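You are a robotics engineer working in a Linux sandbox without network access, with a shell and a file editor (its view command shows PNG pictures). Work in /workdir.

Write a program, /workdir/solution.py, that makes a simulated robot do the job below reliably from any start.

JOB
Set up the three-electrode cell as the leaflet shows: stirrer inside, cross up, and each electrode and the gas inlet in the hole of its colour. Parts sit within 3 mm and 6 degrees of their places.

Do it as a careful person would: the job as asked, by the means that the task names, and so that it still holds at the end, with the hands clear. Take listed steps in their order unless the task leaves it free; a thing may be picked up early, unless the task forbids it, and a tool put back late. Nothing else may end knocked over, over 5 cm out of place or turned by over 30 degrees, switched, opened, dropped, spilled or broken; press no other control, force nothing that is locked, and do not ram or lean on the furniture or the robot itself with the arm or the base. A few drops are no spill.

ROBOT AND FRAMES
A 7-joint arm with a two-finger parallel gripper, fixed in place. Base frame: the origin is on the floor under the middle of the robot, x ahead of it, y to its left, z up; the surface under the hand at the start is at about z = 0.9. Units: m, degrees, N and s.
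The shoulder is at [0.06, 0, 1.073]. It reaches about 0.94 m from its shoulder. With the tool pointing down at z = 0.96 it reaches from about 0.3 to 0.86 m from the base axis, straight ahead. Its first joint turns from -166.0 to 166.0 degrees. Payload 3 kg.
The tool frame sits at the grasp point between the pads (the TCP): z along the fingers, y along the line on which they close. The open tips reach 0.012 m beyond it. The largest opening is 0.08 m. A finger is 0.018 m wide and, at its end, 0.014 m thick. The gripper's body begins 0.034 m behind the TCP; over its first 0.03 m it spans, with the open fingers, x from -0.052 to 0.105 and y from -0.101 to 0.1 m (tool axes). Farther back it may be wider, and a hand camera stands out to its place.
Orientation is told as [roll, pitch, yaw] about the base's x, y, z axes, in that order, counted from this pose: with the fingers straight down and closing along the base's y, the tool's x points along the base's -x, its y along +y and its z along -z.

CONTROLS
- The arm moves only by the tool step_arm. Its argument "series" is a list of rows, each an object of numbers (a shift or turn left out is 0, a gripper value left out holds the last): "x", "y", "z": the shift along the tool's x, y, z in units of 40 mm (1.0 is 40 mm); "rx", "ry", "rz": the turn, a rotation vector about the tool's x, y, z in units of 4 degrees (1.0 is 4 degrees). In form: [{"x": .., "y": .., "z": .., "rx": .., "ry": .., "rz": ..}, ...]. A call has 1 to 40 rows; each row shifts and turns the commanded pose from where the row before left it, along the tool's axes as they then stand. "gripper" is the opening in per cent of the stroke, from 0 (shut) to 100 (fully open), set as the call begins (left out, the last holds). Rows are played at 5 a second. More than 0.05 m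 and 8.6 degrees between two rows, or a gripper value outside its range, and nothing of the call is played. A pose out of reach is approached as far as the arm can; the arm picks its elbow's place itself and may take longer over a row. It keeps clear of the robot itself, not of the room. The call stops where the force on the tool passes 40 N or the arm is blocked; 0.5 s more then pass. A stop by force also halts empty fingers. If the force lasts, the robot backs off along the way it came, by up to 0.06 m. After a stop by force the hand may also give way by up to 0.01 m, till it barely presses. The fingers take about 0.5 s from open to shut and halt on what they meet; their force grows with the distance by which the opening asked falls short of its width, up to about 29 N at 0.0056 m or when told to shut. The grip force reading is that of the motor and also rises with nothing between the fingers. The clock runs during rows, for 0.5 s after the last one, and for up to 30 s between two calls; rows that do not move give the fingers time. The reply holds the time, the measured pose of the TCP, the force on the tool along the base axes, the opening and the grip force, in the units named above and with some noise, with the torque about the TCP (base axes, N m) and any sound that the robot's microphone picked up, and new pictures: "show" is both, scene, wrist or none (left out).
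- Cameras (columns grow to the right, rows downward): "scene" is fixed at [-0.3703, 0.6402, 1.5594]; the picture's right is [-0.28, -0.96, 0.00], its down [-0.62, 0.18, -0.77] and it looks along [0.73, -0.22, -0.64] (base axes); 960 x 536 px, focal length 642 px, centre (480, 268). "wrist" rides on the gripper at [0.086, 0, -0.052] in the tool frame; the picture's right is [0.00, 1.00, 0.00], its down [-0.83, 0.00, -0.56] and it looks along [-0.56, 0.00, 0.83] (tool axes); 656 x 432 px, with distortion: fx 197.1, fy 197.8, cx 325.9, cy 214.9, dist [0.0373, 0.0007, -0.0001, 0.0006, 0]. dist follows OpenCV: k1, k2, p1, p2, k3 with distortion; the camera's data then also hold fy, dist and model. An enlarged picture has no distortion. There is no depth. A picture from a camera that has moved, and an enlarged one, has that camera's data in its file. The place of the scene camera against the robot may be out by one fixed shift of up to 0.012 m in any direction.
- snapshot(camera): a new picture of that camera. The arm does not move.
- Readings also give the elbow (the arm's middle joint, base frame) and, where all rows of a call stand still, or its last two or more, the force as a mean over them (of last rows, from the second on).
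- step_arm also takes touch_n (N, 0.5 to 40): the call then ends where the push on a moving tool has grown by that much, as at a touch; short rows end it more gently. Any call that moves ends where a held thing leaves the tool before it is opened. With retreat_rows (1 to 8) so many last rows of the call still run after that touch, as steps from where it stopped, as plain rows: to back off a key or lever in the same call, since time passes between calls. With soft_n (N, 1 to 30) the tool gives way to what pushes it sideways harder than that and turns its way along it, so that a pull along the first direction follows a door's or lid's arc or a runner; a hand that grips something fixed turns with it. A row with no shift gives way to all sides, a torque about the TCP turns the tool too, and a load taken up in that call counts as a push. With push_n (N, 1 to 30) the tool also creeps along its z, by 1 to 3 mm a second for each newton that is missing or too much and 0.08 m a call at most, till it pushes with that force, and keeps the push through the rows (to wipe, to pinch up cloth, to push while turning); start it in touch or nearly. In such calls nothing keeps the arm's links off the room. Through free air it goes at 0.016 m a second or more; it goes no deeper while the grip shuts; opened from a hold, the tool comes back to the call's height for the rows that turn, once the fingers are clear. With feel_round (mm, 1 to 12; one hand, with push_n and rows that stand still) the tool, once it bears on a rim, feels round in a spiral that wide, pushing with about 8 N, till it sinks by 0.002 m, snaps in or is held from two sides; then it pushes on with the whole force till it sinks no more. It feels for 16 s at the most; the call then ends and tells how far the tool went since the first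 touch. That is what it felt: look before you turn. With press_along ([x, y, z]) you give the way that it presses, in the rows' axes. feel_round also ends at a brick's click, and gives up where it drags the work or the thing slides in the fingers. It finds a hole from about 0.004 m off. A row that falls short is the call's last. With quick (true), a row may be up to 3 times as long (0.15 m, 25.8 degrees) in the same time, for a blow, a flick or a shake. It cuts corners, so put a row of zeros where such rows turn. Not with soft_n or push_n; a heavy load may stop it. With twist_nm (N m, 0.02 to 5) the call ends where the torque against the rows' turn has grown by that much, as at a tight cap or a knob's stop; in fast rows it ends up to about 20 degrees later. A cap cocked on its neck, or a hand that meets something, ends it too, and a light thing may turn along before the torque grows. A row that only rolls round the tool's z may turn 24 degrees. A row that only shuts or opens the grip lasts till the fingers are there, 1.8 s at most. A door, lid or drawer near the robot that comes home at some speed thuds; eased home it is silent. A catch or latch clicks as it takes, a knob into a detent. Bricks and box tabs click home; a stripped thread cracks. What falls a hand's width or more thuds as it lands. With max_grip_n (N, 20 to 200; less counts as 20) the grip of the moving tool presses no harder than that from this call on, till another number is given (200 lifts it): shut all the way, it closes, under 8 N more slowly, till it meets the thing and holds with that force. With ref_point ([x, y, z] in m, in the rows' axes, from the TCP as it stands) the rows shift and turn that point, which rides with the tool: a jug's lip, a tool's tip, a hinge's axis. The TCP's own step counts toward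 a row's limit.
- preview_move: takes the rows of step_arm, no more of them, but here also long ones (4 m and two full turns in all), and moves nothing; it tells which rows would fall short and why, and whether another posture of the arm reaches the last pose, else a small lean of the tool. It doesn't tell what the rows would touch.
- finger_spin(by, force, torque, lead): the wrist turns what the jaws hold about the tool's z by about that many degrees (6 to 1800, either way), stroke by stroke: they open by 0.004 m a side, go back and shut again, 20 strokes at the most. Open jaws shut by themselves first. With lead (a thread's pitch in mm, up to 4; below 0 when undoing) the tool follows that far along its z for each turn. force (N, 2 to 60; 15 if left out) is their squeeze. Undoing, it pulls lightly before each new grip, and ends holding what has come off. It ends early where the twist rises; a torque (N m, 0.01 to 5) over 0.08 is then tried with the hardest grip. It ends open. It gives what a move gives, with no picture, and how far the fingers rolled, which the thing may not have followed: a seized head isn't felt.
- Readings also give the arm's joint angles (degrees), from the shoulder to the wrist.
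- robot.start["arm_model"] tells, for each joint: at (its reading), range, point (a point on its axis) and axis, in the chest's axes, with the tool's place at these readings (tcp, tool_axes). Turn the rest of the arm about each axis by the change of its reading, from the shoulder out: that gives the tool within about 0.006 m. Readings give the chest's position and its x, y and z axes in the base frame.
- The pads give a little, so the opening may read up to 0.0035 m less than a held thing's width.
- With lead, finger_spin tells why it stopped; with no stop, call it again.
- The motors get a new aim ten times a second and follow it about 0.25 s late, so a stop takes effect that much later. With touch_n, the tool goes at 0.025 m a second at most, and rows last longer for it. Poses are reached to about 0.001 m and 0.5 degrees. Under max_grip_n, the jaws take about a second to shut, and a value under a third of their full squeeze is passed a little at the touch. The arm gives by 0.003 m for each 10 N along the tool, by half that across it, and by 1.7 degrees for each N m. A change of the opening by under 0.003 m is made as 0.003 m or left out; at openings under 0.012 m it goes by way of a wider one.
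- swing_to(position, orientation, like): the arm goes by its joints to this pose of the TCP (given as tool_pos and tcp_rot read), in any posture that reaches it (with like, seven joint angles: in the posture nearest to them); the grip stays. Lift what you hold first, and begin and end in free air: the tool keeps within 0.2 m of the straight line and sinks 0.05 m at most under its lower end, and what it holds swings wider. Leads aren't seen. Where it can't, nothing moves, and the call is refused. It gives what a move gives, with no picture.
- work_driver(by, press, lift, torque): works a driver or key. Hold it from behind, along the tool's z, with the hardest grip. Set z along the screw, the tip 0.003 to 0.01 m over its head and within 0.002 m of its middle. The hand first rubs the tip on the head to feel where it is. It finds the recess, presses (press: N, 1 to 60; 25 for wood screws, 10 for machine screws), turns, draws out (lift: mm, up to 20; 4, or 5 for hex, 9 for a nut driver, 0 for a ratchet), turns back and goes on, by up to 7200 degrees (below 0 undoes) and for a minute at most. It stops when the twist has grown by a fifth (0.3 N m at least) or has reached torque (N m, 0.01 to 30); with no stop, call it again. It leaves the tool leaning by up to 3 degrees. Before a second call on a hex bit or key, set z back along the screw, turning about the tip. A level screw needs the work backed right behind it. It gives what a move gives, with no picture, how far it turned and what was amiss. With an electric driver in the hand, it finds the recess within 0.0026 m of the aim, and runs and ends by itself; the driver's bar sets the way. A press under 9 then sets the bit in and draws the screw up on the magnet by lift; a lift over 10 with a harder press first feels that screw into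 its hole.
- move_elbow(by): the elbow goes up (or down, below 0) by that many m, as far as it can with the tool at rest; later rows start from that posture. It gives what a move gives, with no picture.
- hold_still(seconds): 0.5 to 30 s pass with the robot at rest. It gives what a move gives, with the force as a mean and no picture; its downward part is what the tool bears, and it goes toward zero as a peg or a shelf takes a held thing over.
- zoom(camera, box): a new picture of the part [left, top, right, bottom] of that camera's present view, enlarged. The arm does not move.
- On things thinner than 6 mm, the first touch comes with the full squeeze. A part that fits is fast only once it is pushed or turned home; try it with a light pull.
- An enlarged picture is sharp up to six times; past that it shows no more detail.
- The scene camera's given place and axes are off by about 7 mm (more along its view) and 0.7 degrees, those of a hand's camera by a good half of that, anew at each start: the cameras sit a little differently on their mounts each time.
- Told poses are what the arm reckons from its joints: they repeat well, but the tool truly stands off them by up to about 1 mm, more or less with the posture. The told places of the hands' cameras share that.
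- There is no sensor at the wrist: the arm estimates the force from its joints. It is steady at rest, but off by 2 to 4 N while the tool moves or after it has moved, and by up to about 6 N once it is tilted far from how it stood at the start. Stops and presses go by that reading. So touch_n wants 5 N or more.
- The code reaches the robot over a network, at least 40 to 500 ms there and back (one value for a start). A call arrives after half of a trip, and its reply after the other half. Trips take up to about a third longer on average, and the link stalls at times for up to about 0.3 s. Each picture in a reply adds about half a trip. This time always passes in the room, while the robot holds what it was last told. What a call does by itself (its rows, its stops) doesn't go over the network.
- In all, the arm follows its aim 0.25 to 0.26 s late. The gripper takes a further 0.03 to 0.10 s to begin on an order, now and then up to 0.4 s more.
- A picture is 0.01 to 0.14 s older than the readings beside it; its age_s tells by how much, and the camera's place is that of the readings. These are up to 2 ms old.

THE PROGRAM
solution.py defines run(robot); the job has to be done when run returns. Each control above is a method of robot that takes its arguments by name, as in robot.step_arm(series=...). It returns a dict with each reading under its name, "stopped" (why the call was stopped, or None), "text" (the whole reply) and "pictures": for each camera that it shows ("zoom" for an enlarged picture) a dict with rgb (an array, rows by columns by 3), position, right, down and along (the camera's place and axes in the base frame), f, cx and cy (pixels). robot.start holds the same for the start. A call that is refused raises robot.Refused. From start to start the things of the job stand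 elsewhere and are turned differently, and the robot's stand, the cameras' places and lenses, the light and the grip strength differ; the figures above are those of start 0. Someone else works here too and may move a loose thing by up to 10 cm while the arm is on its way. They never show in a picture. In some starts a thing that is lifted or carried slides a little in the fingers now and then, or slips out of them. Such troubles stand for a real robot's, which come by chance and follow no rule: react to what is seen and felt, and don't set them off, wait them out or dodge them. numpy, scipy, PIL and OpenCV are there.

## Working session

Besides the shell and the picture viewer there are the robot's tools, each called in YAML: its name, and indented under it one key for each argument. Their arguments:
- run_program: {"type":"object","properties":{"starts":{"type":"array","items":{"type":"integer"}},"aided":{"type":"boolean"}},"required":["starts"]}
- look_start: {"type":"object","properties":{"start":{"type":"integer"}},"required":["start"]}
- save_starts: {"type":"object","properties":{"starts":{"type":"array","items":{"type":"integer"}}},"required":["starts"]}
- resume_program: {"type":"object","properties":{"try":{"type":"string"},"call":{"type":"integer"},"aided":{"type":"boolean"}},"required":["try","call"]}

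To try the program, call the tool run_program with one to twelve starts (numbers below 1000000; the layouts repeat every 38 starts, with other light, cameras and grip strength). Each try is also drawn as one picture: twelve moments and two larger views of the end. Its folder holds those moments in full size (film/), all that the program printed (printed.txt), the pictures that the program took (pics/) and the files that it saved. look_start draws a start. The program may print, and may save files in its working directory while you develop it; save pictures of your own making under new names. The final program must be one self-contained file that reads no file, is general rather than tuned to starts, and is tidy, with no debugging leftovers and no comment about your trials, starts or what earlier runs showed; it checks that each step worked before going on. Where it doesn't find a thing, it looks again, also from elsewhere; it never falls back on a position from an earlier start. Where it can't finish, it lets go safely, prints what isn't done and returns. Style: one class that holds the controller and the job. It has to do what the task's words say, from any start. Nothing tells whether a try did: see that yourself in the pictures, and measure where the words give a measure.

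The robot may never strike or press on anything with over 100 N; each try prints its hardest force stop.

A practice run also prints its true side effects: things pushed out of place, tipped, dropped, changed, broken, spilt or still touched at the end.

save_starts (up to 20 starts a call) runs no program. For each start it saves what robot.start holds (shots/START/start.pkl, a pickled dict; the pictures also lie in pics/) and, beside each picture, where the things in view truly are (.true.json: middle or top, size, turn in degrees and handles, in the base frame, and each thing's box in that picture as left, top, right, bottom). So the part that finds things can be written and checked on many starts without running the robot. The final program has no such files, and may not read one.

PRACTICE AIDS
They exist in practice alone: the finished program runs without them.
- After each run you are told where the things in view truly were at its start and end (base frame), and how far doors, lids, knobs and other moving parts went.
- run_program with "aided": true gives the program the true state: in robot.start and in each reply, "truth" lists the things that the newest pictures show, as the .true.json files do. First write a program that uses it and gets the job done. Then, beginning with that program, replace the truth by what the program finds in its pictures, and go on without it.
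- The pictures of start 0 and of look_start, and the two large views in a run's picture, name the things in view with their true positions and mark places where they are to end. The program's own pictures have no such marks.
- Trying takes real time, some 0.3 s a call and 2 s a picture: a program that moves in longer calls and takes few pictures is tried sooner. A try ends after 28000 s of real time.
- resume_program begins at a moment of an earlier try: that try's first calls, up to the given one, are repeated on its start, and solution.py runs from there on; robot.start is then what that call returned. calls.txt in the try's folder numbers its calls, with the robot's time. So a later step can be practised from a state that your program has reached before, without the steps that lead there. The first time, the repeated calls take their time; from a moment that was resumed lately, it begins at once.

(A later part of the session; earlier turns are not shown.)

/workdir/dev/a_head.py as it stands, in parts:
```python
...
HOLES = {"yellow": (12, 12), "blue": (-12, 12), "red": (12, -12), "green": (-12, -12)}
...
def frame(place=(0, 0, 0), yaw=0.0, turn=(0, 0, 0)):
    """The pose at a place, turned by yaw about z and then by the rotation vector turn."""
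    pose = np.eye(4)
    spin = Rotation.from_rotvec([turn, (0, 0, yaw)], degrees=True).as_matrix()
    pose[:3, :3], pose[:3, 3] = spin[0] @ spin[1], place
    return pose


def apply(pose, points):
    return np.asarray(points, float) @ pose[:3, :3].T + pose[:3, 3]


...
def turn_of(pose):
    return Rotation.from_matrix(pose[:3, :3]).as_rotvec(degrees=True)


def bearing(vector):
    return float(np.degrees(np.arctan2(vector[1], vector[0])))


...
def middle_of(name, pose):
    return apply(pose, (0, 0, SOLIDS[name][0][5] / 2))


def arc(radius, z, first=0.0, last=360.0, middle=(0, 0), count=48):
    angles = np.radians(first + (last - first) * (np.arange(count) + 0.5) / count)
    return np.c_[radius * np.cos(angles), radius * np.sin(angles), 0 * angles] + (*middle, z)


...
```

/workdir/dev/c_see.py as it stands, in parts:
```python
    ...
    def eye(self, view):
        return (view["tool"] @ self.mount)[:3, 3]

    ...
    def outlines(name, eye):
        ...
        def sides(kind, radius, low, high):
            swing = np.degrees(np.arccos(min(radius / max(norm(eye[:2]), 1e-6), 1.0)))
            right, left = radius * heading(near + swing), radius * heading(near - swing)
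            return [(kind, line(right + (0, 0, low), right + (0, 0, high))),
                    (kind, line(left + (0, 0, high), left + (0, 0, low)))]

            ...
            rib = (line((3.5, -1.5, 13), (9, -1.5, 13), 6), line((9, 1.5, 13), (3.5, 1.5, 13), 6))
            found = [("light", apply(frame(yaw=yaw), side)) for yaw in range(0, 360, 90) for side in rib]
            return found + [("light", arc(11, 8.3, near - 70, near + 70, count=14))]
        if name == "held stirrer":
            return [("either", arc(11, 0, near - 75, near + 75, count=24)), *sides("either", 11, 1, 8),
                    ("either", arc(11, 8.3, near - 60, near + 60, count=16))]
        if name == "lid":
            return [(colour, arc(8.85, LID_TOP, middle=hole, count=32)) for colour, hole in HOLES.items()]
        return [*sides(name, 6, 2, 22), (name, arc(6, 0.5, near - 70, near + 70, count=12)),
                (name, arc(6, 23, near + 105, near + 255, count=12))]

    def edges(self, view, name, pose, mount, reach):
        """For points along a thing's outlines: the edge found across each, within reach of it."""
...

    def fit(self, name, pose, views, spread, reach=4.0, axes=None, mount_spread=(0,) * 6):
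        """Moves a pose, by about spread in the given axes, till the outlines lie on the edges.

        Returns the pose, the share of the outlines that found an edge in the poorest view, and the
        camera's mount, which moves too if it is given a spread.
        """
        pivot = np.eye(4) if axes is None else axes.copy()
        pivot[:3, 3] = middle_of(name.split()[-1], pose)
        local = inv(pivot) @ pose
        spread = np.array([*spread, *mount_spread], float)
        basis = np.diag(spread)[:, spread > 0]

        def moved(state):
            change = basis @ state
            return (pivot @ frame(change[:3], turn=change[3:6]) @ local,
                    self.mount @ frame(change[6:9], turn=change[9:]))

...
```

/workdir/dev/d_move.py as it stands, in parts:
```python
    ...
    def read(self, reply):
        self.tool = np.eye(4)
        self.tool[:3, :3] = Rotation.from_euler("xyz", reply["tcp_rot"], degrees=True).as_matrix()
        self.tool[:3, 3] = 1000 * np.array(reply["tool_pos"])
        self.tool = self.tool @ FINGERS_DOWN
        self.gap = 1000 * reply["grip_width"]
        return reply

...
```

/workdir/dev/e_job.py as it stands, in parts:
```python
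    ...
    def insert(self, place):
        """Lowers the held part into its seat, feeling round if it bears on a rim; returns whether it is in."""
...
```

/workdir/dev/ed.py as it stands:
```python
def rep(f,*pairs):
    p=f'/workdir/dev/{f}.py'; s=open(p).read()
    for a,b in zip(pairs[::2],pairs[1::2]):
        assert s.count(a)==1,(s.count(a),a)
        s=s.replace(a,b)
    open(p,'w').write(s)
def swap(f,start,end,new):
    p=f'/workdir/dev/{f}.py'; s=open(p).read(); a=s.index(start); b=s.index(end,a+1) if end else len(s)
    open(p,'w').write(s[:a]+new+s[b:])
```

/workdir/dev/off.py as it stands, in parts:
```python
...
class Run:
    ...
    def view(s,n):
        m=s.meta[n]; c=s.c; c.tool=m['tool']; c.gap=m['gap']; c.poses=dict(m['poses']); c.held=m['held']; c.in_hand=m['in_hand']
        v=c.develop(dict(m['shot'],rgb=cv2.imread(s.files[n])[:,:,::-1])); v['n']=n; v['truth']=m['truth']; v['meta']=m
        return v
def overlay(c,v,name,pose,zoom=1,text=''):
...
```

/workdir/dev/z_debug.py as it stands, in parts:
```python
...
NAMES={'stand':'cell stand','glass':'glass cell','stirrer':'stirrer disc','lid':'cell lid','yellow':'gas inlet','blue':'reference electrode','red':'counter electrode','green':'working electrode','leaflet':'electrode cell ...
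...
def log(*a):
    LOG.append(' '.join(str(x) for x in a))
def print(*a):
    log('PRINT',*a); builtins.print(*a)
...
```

run_program:
  starts: [3,10,11,14]
  aided: true

```text
start 3: the program ran to its end; ended at 562 s after 246 calls; force stops 0; side effects: none; picture: runs/018_start3/film.png
truly, at the start (base frame, m): cell stand middle [0.441, 0.483, 0.957], turned 136.0 degrees; glass cell middle [0.385, 0.692, 0.93], turned 33.0 degrees; stirrer disc middle [0.315, 0.626, 0.907], turned 122.0 degrees; cell lid middle [0.281, 0.516, 0.909], turned 165.0 degrees; reference electrode middle [0.535, 0.4, 0.953], turned -65.0 degrees; working electrode middle [0.551, 0.364, 0.953], turned -65.0 degrees; gas inlet middle [0.568, 0.328, 0.954], turned -65.0 degrees; counter electrode middle [0.585, 0.291, 0.953], turned -65.0 degrees
truly, at the end (base frame, m): cell stand middle [0.441, 0.483, 0.957], turned 136.0 degrees; glass cell middle [0.446, 0.489, 0.96], turned 36.0 degrees; stirrer disc middle [0.444, 0.489, 0.94], turned 139.0 degrees; cell lid middle [0.436, 0.478, 0.992], turned 137.0 degrees; reference electrode middle [0.377, 0.265, 0.906], turned -118.0 degrees; working electrode middle [0.551, 0.364, 0.953], turned -65.0 degrees; gas inlet middle [0.429, 0.488, 0.996], turned -75.0 degrees; counter electrode middle [0.585, 0.291, 0.953], turned -65.0 degrees; electrode holder middle [0.56, 0.346, 0.93], turned -65.0 degrees; electrode cell leaflet middle [0.607, 0.678, 1.033], turned -45.0 degrees
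in hand blue [-4.4  0.  21.3] change [-7.   0.   5.2] [-0.1 -5.5 -0. ]
feel blue
feel blue
in hand blue [-3.   0.  20.1] change [ 1.4  0.  -1.2] [-0.2  1.5 -0. ]
feel blue
feel blue
in hand blue [-2.   0.  19.2] change [ 1.   0.  -0.9] [-0.1  2.  -0. ]
feel blue
feel blue
the reference electrode does not go in
in hand blue [-0.2  0.  17.9] change [ 1.7 -0.  -1.4] [-0.1  2.1  0. ]
feel blue
feel blue
the reference electrode does not sit in its place
the reference electrode was not found
the reference electrode was not found
left: ['blue', 'red', 'green']
cpu 33 t 561 calls 246

start 10: the program ran to its end; ended at 289 s after 208 calls; force stops 0; side effects: none; picture: runs/018_start10/film.png
truly, at the start (base frame, m): cell stand middle [0.322, 0.565, 0.957], turned 138.0 degrees; glass cell middle [0.127, 0.571, 0.93], turned -46.0 degrees; stirrer disc middle [0.253, 0.692, 0.907], turned -154.0 degrees; reference electrode middle [0.424, 0.419, 0.953], turned -8.0 degrees; working electrode middle [0.463, 0.413, 0.953], turned -8.0 degrees; gas inlet middle [0.503, 0.408, 0.954], turned -8.0 degrees; counter electrode middle [0.543, 0.402, 0.953], turned -8.0 degrees; electrode holder middle [0.483, 0.411, 0.93], turned -8.0 degrees
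truly, at the end (base frame, m): cell stand middle [0.322, 0.565, 0.957], turned 138.0 degrees; glass cell middle [0.326, 0.57, 0.96], turned -58.0 degrees; stirrer disc middle [0.326, 0.57, 0.94], turned -131.0 degrees; cell lid middle [0.316, 0.56, 0.992], turned 138.0 degrees; reference electrode middle [0.424, 0.419, 0.953], turned -8.0 degrees; working electrode middle [0.463, 0.413, 0.953], turned -8.0 degrees; gas inlet middle [0.318, 0.542, 1.008], turned -176.0 degrees; counter electrode middle [0.543, 0.402, 0.953], turned -8.0 degrees; electrode holder middle [0.483, 0.411, 0.93], turned -8.0 degrees; electrode cell leaflet middle [0.552, 0.697, 1.033], turned -41.0 degrees
in hand stirrer [-0.8  0.5 20.9] change [-0.9  0.5 -0.8] [ -0.  -11.3   0. ]
in hand yellow [ 0.4  0.6 15.7] change [ 0.2  0.6 -0.9] [ 0.  -6.8  0. ]
feel yellow
feel yellow
in hand yellow [ 1.   0.7 17.4] change [0.6 0.1 1.7] [ 0.1  3.6 -0. ]
feel yellow
feel yellow
the gas inlet does not sit in its place
the gas inlet was not found
the gas inlet was not found
the gas inlet was not found
left: ['yellow', 'blue', 'red', 'green']
cpu 31 t 288 calls 208

start 11: the program ran to its end; ended at 564 s after 302 calls; force stops 0; side effects: none; picture: runs/018_start11/film.png
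truly, at the start (base frame, m): cell stand middle [0.409, 0.535, 0.957], turned -49.0 degrees; glass cell middle [0.47, 0.379, 0.93], turned 122.0 degrees; stirrer disc middle [0.335, 0.657, 0.907], turned -94.0 degrees; cell lid middle [0.154, 0.653, 0.909], turned -32.0 degrees; reference electrode middle [0.533, 0.466, 0.953], turned -46.0 degrees; working electrode middle [0.561, 0.437, 0.953], turned -46.0 degrees; gas inlet middle [0.588, 0.408, 0.954], turned -46.0 degrees; counter electrode middle [0.616, 0.379, 0.953], turned -46.0 degrees; electrode holder middle [0.575, 0.423, 0.93], turned -46.0 degrees; electrode cell leaflet middle [0.627, 0.642, 1.033], turned -55.0 degrees
truly, at the end (base frame, m): cell stand middle [0.409, 0.535, 0.957], turned -49.0 degrees; glass cell middle [0.404, 0.531, 0.96], turned -97.0 degrees; stirrer disc middle [0.404, 0.53, 0.94], turned -49.0 degrees; cell lid middle [0.415, 0.54, 0.992], turned -50.0 degrees; reference electrode middle [0.405, 0.548, 0.995], turned -16.0 degrees; working electrode middle [0.411, 0.523, 1.007], turned -112.0 degrees; gas inlet middle [0.421, 0.529, 0.996], turned 11.0 degrees; counter electrode middle [0.402, 0.514, 0.995], turned -42.0 degrees; electrode holder middle [0.575, 0.422, 0.93], turned -46.0 degrees; electrode cell leaflet middle [0.627, 0.642, 1.033], turned -55.0 degrees
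in hand stirrer [-1.  -0.  21.2] change [-0.9 -0.  -0.6] [ -0.  -10.7   0. ]
in hand green [-1.6  0.1 28.9] change [ 1.6  0.1 12.1] [ 0.  12.3 -0. ]
feel green
feel green
in hand green [-10.7   0.4  33.5] change [-9.2  0.3  4.6] [  0.1 -13.4   0. ]
feel green
feel green
MOVED cell lid t468-470 cur green [-3.  2. -2.] -5.0 0
MOVED gas inlet t468-470 cur green [-3.  2. -2.] 0.0 0
MOVED counter electrode t468-470 cur green [-5.  4. -1.] -5.0 0
in hand green [-17.7   0.3  32.7] change [-6.9 -0.1 -0.8] [ -0.1 -12.    0. ]
the working electrode does not sit in its place
the working electrode was not found
the working electrode was not found
the working electrode was not found
left: ['green']
cpu 40 t 563 calls 302

start 14: the program ran to its end; ended at 566 s after 270 calls; force stops 0; side effects: none; picture: runs/018_start14/film.png
truly, at the start (base frame, m): cell stand middle [0.269, 0.663, 0.957], turned 140.0 degrees; glass cell middle [0.448, 0.664, 0.93], turned 98.0 degrees; stirrer disc middle [0.33, 0.801, 0.907], turned 125.0 degrees; cell lid middle [0.108, 0.722, 0.909], turned -109.0 degrees; reference electrode middle [0.35, 0.527, 0.953], turned -17.0 degrees; working electrode middle [0.388, 0.515, 0.953], turned -17.0 degrees; gas inlet middle [0.426, 0.503, 0.954], turned -17.0 degrees; counter electrode middle [0.464, 0.491, 0.953], turned -17.0 degrees; electrode holder middle [0.407, 0.509, 0.93], turned -17.0 degrees
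truly, at the end (base frame, m): cell stand middle [0.269, 0.663, 0.957], turned 140.0 degrees; glass cell middle [0.273, 0.668, 0.96], turned 99.0 degrees; stirrer disc middle [0.275, 0.668, 0.94], turned -129.0 degrees; cell lid middle [0.263, 0.657, 0.992], turned 141.0 degrees; reference electrode middle [0.265, 0.647, 1.008], turned -112.0 degrees; working electrode middle [0.388, 0.515, 0.953], turned -17.0 degrees; gas inlet middle [0.256, 0.667, 0.996], turned -63.0 degrees; counter electrode middle [0.464, 0.491, 0.953], turned -17.0 degrees; electrode holder middle [0.407, 0.509, 0.93], turned -17.0 degrees
the glass is not where it was
feel glass
relay stirrer
in hand stirrer [-1.4  0.1 21.5] change [-1.   0.1 -0.5] [ -0.  -10.8   0. ]
feel lid
the reference electrode slipped out of the fingers
in hand blue [-3.9  0.  20.8] change [-1.  0.  5.] [-0.2  0.9  0. ]
feel blue
feel blue
in hand blue [-3.7 -0.1 26.1] change [ 0.3 -0.1  5.2] [-0.   7.6 -0. ]
feel blue
feel blue
in hand blue [-16.1   0.1  26.1] change [-12.5   0.2   0.1] [ -0.2 -17.2   0. ]
feel blue
feel blue
the reference electrode does not sit in its place
the reference electrode was not found
left: ['blue', 'red', 'green']
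cpu 41 t 566 calls 270
```

```bash
cd /workdir; for r in 018_start3 018_start10 018_start11 018_start14; do echo == $r; grep "^see \(yellow\|blue\|red\|green\)" runs/$r/log.txt | cut -c1-120; done
```

```text
== 018_start3
see yellow 119 [ 1.2 -0.1 -1.2] [ 0.  -0.3 -0. ] prior ERR -0.6 -0.5 -0.7 lean 0.1/0
see yellow 123 [-0.3 -0.1  0.1] [-0.1 -0.4 -0. ] prior ERR -0.9 -0.2 -0.6 lean 0.1/0
see blue 148 [-0.5 -0.1 -0.2] [-0.1  1.7  0. ] prior ERR -0.3 -0.3 -0.2 lean 0.1/0
see blue 152 [-5.7  0.   5.4] [-0.1 -5.5  0. ] prior ERR -1.2 0.6 -0.7 lean 0.4/0
see blue 163 [ 1.1 -0.  -1.3] [-0.2  1.5 -0. ] prior ERR 5.9 -4.2 -5.7 lean 0.3/9
see blue 174 [ 0.6 -0.  -0.9] [-0.1  2.   0. ] prior ERR 5.8 -3.9 -4.6 lean 0.4/9
see blue 192 [ 1.3 -0.  -1.4] [-0.1  2.1 -0. ] prior ERR -4.7 5.8 -4.4 lean 0.5/11
== 018_start10
see yellow 119 [0.2 0.7 0.1] [ 0.1  0.4 -0. ] prior ERR -0.5 -0.3 1.5 lean 0.3/0
see yellow 123 [ 1.6  0.6 -0.8] [ 0.  -6.8 -0. ] prior ERR 0.2 -0.6 1.7 lean 0.3/0
see yellow 134 [-0.1  0.1  1.7] [0.1 3.6 0. ] prior ERR -1.2 9.3 -2.6 lean 4.2/34
== 018_start11
see yellow 119 [ 0.2  0.2 -0.6] [-0.1  1.9 -0. ] prior ERR 0.1 -0.4 0.6 lean 0.1/0
see yellow 123 [-0.1  0.2  0.1] [-0.   0.3 -0. ] prior ERR 0.3 0.4 0.6 lean 0.2/0
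see blue 148 [0.6 0.2 0.2] [0.  0.5 0. ] prior ERR 0.1 -0.5 1.4 lean 0.2/0
see blue 152 [-0.4  0.1  0.2] [-0.1  0.5 -0. ] prior ERR 0.2 -0.3 1.7 lean 0.2/0
see red 177 [ 2.7  0.3 -1.8] [ 0.  -5.7 -0. ] prior ERR -0.6 -0.0 1.2 lean 0.3/0
see red 181 [ 0.   0.3 -0. ] [-0.1  1.4 -0. ] prior ERR 0.2 -0.5 1.0 lean 0.4/0
see green 206 [ 0.5 -0.1 -1.2] [0.1 1.6 0. ] prior ERR -0.0 -0.3 -0.1 lean 0.4/0
see green 210 [-0.6  0.1 12.4] [ 0.  12.3  0. ] prior ERR 0.2 -0.4 14.1 lean 0.3/0
see green 221 [-6.3  0.3  4.5] [  0.1 -13.4  -0. ] prior ERR -15.6 -0.1 -11.3 lean 1.0/42
see green 232 [-4.4 -0.1 -0.4] [ -0.1 -12.    0. ] prior ERR -15.6 1.6 -38.5 lean 6.8/67
== 018_start14
see yellow 161 [ 0.8 -0.  -1. ] [-0.1 -0.5  0. ] prior ERR 0.4 -0.3 0.3 lean 0.1/0
see yellow 165 [ 0.5 -0.1 -0.3] [ 0.1 -1.6  0. ] prior ERR 0.6 -0.0 -0.2 lean 0.3/0
see blue 190 [ 1.   0.1 -1. ] [ 0.  -0.3 -0. ] prior ERR 0.1 -0.5 0.4 lean 0.1/0
see blue 210 [ 1.   0.1 -1.4] [ 0.  -0.3 -0. ] prior ERR 0.8 -0.6 0.0 lean 0.1/0
see blue 214 [-1.2 -0.   4.9] [-0.2  0.9 -0. ] prior ERR 0.1 -0.5 10.4 lean 0.1/0
see blue 225 [-1.4 -0.1  5.3] [-0.   7.6 -0. ] prior ERR 0.4 -0.8 4.1 lean 1.5/4
see blue 236 [-8.9  0.1 -0. ] [ -0.2 -17.2   0. ] prior ERR 8.7 -3.9 -10.0 lean 0.5/32
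```

```bash
cd /workdir; cat > /tmp/v.py <<'E'
exec(open('/workdir/dev/off.py').read())
ims=[]
for run,ns in (('018_start3',(123,148,152)),('018_start10',(123,)),('018_start11',(177,181,210)),('018_start14',(214,))):
    r=Run(run)
    for n in ns:
        v=r.view(n); im=overlay(r.c,v,'',None,text=run[4:]); print(im.shape, v['lens'][0,0]); ims.append(im[:,228:428])
cv2.imwrite('/tmp/m.png',np.hstack(ims))
E
python3 /tmp/v.py
```

```text
(437, 656, 3) 562.7
(437, 656, 3) 570.9
(437, 656, 3) 564.5
(437, 656, 3) 567.9
(437, 656, 3) 607.8
(437, 656, 3) 619.8
(437, 656, 3) 596.3
(437, 656, 3) 520.0
```

View /tmp/m.png

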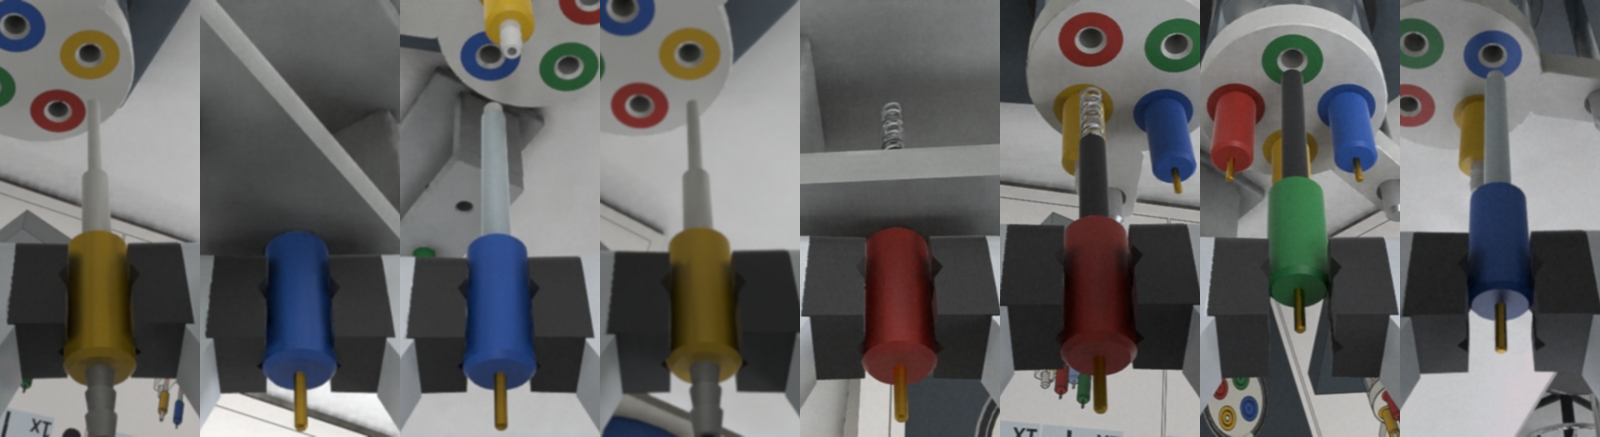

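```bash
cd /workdir; cat > /tmp/e.py <<'E'
import sys; sys.path.insert(0,'/workdir/dev')
from ed import *
rep('c_see','''reach=4.0, axes=None, mount_spread=(0,) * 6):
        """Moves a pose, by about spread in the given axes, till the outlines lie on the edges.
''','''reach=4.0, pivot=None, mount_spread=(0,) * 6):
        """Moves a pose, by about spread along and round a pivot's axes, till the outlines lie on the edges.
''','''        pivot = np.eye(4) if axes is None else axes.copy()
        pivot[:3, 3] = middle_of(name.split()[-1], pose)
''','''        pivot = frame(middle_of(name.split()[-1], pose)) if pivot is None else pivot
''',
'''        return [*sides(name, 6, 2, 22), (name, arc(6, 0.5, near - 70, near + 70, count=12)),
                (name, arc(6, 23, near + 105, near + 255, count=12))]
''','''        colour = name.split()[-1]
        if name.startswith("held"):
            return [(colour, arc(6, 0, near - 65, near + 65, count=24)),
                    *((colour, arc(6, 24, near + first, near + first + 35, count=12)) for first in (118, 207))]
        return [*sides(name, 6, 2, 22), (name, arc(6, 0.5, near - 70, near + 70, count=12)),
                (name, arc(6, 23, near + 105, near + 255, count=12))]
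''')
E
python3 /tmp/e.py
cat > dev/h1.py <<'E'
exec(open('/workdir/dev/off.py').read())
def held_views(names,runs=None):
    for d in sorted(glob.glob('/workdir/runs/01[3-9]_*')+glob.glob('/workdir/runs/0[2-9]*_*')):
        run=d.split('/')[-1]
        if not os.path.exists(d+'/views.pkl') or runs and run[:3] not in runs: continue
        r=Run(run); first={}
        see=[int(l.split()[2]) for l in open(d+'/log.txt') if l.startswith('see ')]
        for n in see:
            m=r.meta[n]
            if m['held'] in names:
                fresh=n-1 in [int(l.split()[0][1:]) for l in open(d+'/log.txt') if "'gripper': 0.0" in l]
                if fresh: first[m['held']]=m['in_hand']
                v=r.view(n); r.c.mount=m['mount']; yield run,n,r.c,v,m['held'],first[m['held']],fresh
def seen(c,v,name,in_hand,sunks=(0,4,8,12,16),turns=(0,-14,14),spread=(0,0.4,3,0,4,0)):
    pose=c.tool@in_hand; local=apply(inv(pose),apply(c.tool,(0,0,3)))
    pivot=frame(apply(pose,(0,0,local[2])),bearing(c.tool[:3,1])-90)
    res=[]
    for sunk,turned in itertools.product(sunks,turns):
        g=pivot@frame(turn=(0,turned,0))@frame((0,0,-sunk))@inv(pivot)@pose
        p,share,_=c.fit('held '+name if name not in('lid','glass') else name,g,[v],spread,3,pivot); res.append((share,p))
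    return res,pivot,pose
E
cat > /tmp/t.py <<'E'
exec(open('/workdir/dev/h1.py').read())
for run,n,c,v,name,ih,fresh in held_views(HOLES):
    res,pivot,pose=seen(c,v,name,ih)
    share,p=max(res,key=lambda x:x[0]); d=inv(pivot)@p@inv(pose)@pivot
    T=v['truth'][NAMES[name]]; e=np.array(T['centre'])*1000-apply(pose,(0,0,-6 if name=='yellow' else -7))
    print(run[:3]+run[9:],n,name[0],'*'*fresh,f'{share:.2f}/{res[0][0]:.2f} y{d[1,3]:.1f} z{d[2,3]:.1f} a{turn_of(d)[1]:.1f} T',e[2].round(),T['tilt'],end=' | ' if fresh else '\n')
E
python3 /tmp/t.py
```

```text
01513 135 y * 1.00/1.00 y-0.4 z-0.3 a-6.2 T 1.0 0 | 01513 139 y  1.00/1.00 y-0.4 z-0.3 a-6.5 T 1.0 0
01513 164 b * 1.00/1.00 y-0.4 z-0.1 a-6.5 T 1.0 0 | 01513 168 b  1.00/0.15 y-0.5 z-13.0 a-5.5 T -12.0 1
01515 166 y * 1.00/1.00 y-0.1 z-0.7 a-7.6 T -0.0 0 | 01515 170 y  1.00/1.00 y-0.1 z-0.7 a-8.1 T 0.0 0
01515 195 b * 1.00/1.00 y-0.1 z-0.7 a-7.6 T -0.0 0 | 01515 199 b  1.00/1.00 y-0.1 z-0.7 a-8.2 T 0.0 0
01515 224 r * 1.00/1.00 y-0.1 z0.1 a-8.0 T 0.0 0 | 01515 228 r  1.00/1.00 y-0.1 z0.1 a-8.2 T 0.0 0
01515 253 g * 1.00/1.00 y-0.0 z0.1 a-6.5 T 1.0 0 | 01515 256 g  1.00/1.00 y-0.1 z0.1 a-6.6 T 0.0 0
01515 279 g * 1.00/0.98 y-0.1 z0.1 a-7.2 T 0.0 0 | 01515 282 g  0.75/0.75 y0.0 z0.2 a-6.2 T 0.0 1
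01515 305 g * 1.00/1.00 y-0.0 z-0.3 a-7.4 T 0.0 0 | 01515 309 g  1.00/1.00 y-0.0 z-0.2 a-7.6 T 1.0 0
0152 150 y * 1.00/1.00 y-0.1 z-0.0 a-7.2 T -1.0 0 | 0152 154 y  1.00/1.00 y-0.1 z0.0 a-7.9 T -1.0 0
0152 179 b * 1.00/1.00 y-0.0 z-0.6 a-8.9 T -2.0 0 | 0152 183 b  1.00/1.00 y0.0 z-0.6 a-9.5 T -2.0 0
0152 208 r * 1.00/1.00 y0.0 z0.7 a-5.0 T 0.0 0 | 0152 212 r  1.00/1.00 y0.0 z0.8 a-5.8 T 0.0 1
0152 237 g * 1.00/1.00 y0.0 z-0.7 a-6.4 T -1.0 0 | 0152 241 g  1.00/1.00 y0.0 z-0.7 a-6.7 T -1.0 0
0153 119 y * 1.00/1.00 y-0.2 z0.1 a-8.1 T -1.0 0 | 0153 123 y  1.00/1.00 y-0.2 z0.1 a-8.6 T -0.0 0
0153 148 b * 1.00/1.00 y-0.2 z-0.1 a-7.8 T -0.0 0 | 0153 152 b  1.00/1.00 y-0.1 z-0.1 a-8.3 T -0.0 0
0153 177 r * 1.00/1.00 y-0.2 z0.4 a-7.3 T 0.0 1 | 0153 181 r  1.00/1.00 y-0.1 z0.4 a-7.2 T 0.0 1
0153 206 g * 1.00/1.00 y-0.2 z0.2 a-6.3 T 0.0 0 | 0153 209 g  1.00/1.00 y-0.1 z0.2 a-6.6 T 0.0 0
0153 232 g * 1.00/1.00 y-0.1 z-0.1 a-6.8 T -0.0 0 | 0153 235 g  1.00/1.00 y-0.1 z-0.0 a-7.0 T 0.0 0
0153 258 g * 1.00/1.00 y-0.1 z-0.1 a-6.8 T -0.0 0 | 0153 261 g  1.00/1.00 y-0.1 z-0.1 a-7.0 T -1.0 0
0153 284 g * 1.00/1.00 y-0.1 z-0.1 a-7.2 T -1.0 0 | 0153 287 g  1.00/1.00 y-0.1 z-0.1 a-7.3 T -0.0 0
0153 310 g * 1.00/1.00 y-0.1 z0.1 a-8.3 T -1.0 0 | 0153 313 g  0.90/0.90 y-0.1 z0.1 a-8.4 T -1.0 0
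0153 336 g * 1.00/1.00 y-0.1 z0.3 a-6.8 T 0.0 0 | 0153 339 g  1.00/0.98 y-0.1 z0.2 a-7.3 T -0.0 0
0153 362 g * 1.00/1.00 y-0.2 z0.1 a-6.9 T -0.0 0 | 0153 365 g  1.00/1.00 y-0.1 z0.1 a-7.0 T -1.0 0
0153 388 g * 1.00/1.00 y-0.1 z0.2 a-7.4 T -0.0 0 | 0153 391 g  1.00/1.00 y-0.1 z0.2 a-7.6 T -0.0 0
0153 414 g * 1.00/1.00 y-0.1 z-0.5 a-7.8 T -1.0 0 | 0153 417 g  0.94/0.94 y-0.1 z-0.5 a-7.5 T -1.0 1
0153 440 g * 1.00/1.00 y-0.1 z0.7 a-6.0 T 1.0 0 | 0153 443 g  1.00/1.00 y-0.1 z0.7 a-6.2 T 1.0 0
0153 466 g * 1.00/1.00 y-0.2 z-0.4 a-8.1 T -1.0 0 | 0153 469 g  0.88/0.88 y-0.3 z-0.3 a-7.6 T -1.0 0
0153 492 g * 1.00/1.00 y-0.2 z-0.4 a-7.7 T -1.0 0 | 0153 495 g  0.94/0.92 y-0.2 z-0.6 a-7.2 T -0.0 0
0153 518 g * 1.00/1.00 y-0.1 z-0.0 a-7.3 T -1.0 0 | 0153 521 g  1.00/1.00 y-0.1 z-0.0 a-7.5 T -1.0 0
0153 544 g * 1.00/1.00 y-0.1 z0.5 a-6.4 T 0.0 1 | 0153 547 g  1.00/1.00 y-0.1 z0.5 a-6.5 T 0.0 0
0153 570 g * 1.00/1.00 y-0.1 z-0.3 a-7.8 T -1.0 0 | 0153 573 g  1.00/1.00 y-0.1 z-0.2 a-7.8 T -1.0 0
0153 596 g * 1.00/1.00 y-0.1 z-0.1 a-6.7 T -0.0 0 | 0153 599 g  0.94/0.94 y-0.1 z-0.1 a-6.7 T -1.0 0
0153 622 g * 1.00/1.00 y-0.1 z0.2 a-7.3 T -0.0 0 | 0153 625 g  0.96/0.96 y-0.2 z0.3 a-7.0 T -1.0 1
0153 648 g * 1.00/1.00 y-0.1 z-0.6 a-6.2 T -1.0 1 | 0153 651 g  1.00/1.00 y-0.1 z-0.6 a-6.1 T -1.0 0
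0156 140 y * 1.00/1.00 y0.0 z-0.6 a-6.3 T -1.0 0 | 0156 144 y  1.00/1.00 y-0.0 z-0.5 a-6.3 T -1.0 1
0156 169 b * 1.00/1.00 y0.1 z-0.2 a-6.1 T -0.0 0 | 0156 173 b  1.00/1.00 y0.0 z-0.2 a-6.0 T -0.0 0
0156 198 r * 1.00/1.00 y-0.1 z-0.1 a-7.6 T -1.0 0 | 0156 202 r  1.00/1.00 y-0.1 z-0.1 a-7.7 T -0.0 0
0156 227 g * 1.00/1.00 y-0.0 z-0.2 a-6.5 T -0.0 0 | 0156 230 g  1.00/1.00 y-0.1 z-0.2 a-6.5 T -1.0 0
0156 253 g * 1.00/1.00 y-0.2 z-0.1 a-6.4 T -1.0 0 | 0156 257 g  1.00/0.98 y-0.2 z-0.1 a-6.5 T -0.0 0
01810 119 y * 1.00/1.00 y0.5 z-0.9 a-7.6 T -1.0 0 | 01810 123 y  1.00/1.00 y0.5 z-1.1 a-8.6 T -2.0 0
01810 134 y  0.98/0.90 y0.5 z-1.4 a11.3 T 1.0 34
01811 119 y * 1.00/1.00 y-0.1 z-0.2 a-6.0 T -1.0 0 | 01811 123 y  1.00/1.00 y-0.1 z-0.2 a-6.4 T -1.0 0
01811 148 b * 1.00/1.00 y-0.1 z-1.3 a-6.0 T -1.0 0 | 01811 152 b  1.00/1.00 y-0.1 z-1.3 a-7.1 T -2.0 0
01811 177 r * 1.00/1.00 y-0.3 z-0.7 a-6.3 T -1.0 0 | 01811 181 r  1.00/0.98 y-0.3 z-1.0 a-5.8 T -1.0 0
01811 206 g * 1.00/1.00 y-0.1 z0.2 a-5.9 T 0.0 0 | 01811 210 g  1.00/0.08 y0.1 z-15.8 a-4.0 T -14.0 0
01811 221 g  0.52/0.40 y0.1 z-5.5 a-17.2 T -7.0 42
01811 232 g  0.69/0.00 y0.3 z-12.6 a-6.5 T 5.0 67
01814 161 y * 1.00/1.00 y0.0 z-0.1 a-7.9 T -0.0 0 | 01814 165 y  1.00/1.00 y-0.0 z-0.1 a-7.9 T 0.0 0
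01814 190 b * 1.00/1.00 y-0.0 z-0.3 a-7.8 T -0.0 0 | 01814 210 b * 1.00/1.00 y0.1 z0.1 a-8.2 T -0.0 0 | 01814 214 b  1.00/0.10 y0.0 z-11.7 a-5.7 T -10.0 0
01814 225 b  0.96/0.21 y-0.3 z-9.3 a-7.2 T -9.0 4
01814 236 b  1.00/0.45 y0.0 z-3.8 a-26.7 T -1.0 32
0183 119 y * 1.00/1.00 y-0.1 z-0.1 a-7.9 T 1.0 0 | 0183 123 y  1.00/1.00 y-0.1 z-0.1 a-8.4 T 1.0 0
0183 148 b * 1.00/1.00 y-0.2 z-0.2 a-8.7 T 0.0 0 | 0183 152 b  1.00/1.00 y-0.2 z-0.2 a-9.1 T 1.0 0
0183 163 b  1.00/1.00 y-0.2 z0.3 a-6.5 T 1.0 9
0183 174 b  1.00/1.00 y-0.3 z0.7 a-4.7 T 1.0 9
0183 192 b  1.00/1.00 y-0.2 z1.1 a-3.0 T 2.0 11
```

```bash
cd /workdir; cat > /tmp/t.py <<'E'
exec(open('/workdir/dev/h1.py').read())
data=[]
for run,n,c,v,name,ih,fresh in held_views(HOLES):
    T=v['truth'][NAMES[name]]
    if T['tilt']>1 or (run=='015_start3' and n>240): continue
    data.append((run,n,c,c.mount.copy(),v,name,ih,fresh,T))
for z0,r0,z1,r1 in ((0.5,6,23.3,6),(0.8,6,23.2,6),(0.3,6,23,6),(0,5.5,24,5.5),(0.6,5.8,23.6,5.8)):
    def outl(name,eye):
        near=bearing(eye); colour=name.split()[-1]
        return [(colour, arc(r0, z0, near - 65, near + 65, count=24)),*((colour, arc(r1, z1, near + first, near + first + 35, count=12)) for first in (118, 207))]
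    A=[];S=[]
    for run,n,c,mount,v,name,ih,fresh,T in data:
        c.mount=mount; c.tool=v['tool']; c.outlines=outl
        e=(np.array(T['centre'])*1000-apply(c.tool@ih,(0,0,-6 if name=='yellow' else -7)))[2]
        res,pivot,pose=seen(c,v,name,ih,sunks=(-e,),turns=(0,))
        share,p=res[0]; d=inv(pivot)@p@inv(pose)@pivot
        (S if e<-5 else A).append((turn_of(d)[1],d[2,3]-e,share,list(HOLES).index(name)))
    A=np.array(A); print(z0,r0,z1,r1,'mean',A.mean(0).round(2)[:3],'sd',A.std(0).round(2)[:2],'by colour',[A[A[:,3]==k,0].mean().round(1) for k in range(4)],'slid',np.round(S,1)[:,:2].tolist())
E
python3 /tmp/t.py
```

```text
0.5 6 23.3 6 mean [0.5  0.52 0.98] sd [1.45 0.56] by colour [np.float64(0.1), np.float64(-0.2), np.float64(0.7), np.float64(1.5)] slid [[-1.0, -0.2], [-0.3, -0.7], [-0.9, -0.5]]
0.8 6 23.2 6 mean [3.31 0.53 0.86] sd [1.39 0.57] by colour [np.float64(2.9), np.float64(2.6), np.float64(3.5), np.float64(4.2)] slid [[0.6, 0.1], [1.1, -0.4], [0.8, -0.3]]
0.3 6 23 6 mean [1.22 0.8  0.96] sd [1.45 0.56] by colour [np.float64(0.8), np.float64(0.5), np.float64(1.4), np.float64(2.2)] slid [[-0.6, 0.2], [0.1, -0.3], [-0.5, -0.2]]
0 5.5 24 5.5 mean [-1.48  0.28  1.  ] sd [1.17 0.54] by colour [np.float64(-1.8), np.float64(-2.2), np.float64(-1.2), np.float64(-0.6)] slid [[-1.3, -0.4], [-0.4, -0.8], [-1.5, -0.8]]
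0.6 5.8 23.6 5.8 mean [2.09 0.37 0.98] sd [1.55 0.56] by colour [np.float64(1.6), np.float64(1.3), np.float64(2.3), np.float64(3.1)] slid [[-0.1, -0.2], [0.7, -0.6], [0.1, -0.5]]
```

```bash
cd /workdir; cat > /tmp/t.py <<'E'
exec(open('/workdir/dev/h1.py').read())
ims=[]
for run,n,c,v,name,ih,fresh in held_views(['stirrer'],('018',)):
    if run[9:] in('3',): continue
    im=overlay(c,v,'held stirrer',c.tool@ih,text=run[9:]); ims.append(im[60:400,130:530])
print(len(ims)); cv2.imwrite('/tmp/m.png',np.vstack([np.hstack(ims[:4]),np.hstack(ims[4:8])]))
E
python3 /tmp/t.py
```

```text
8
```

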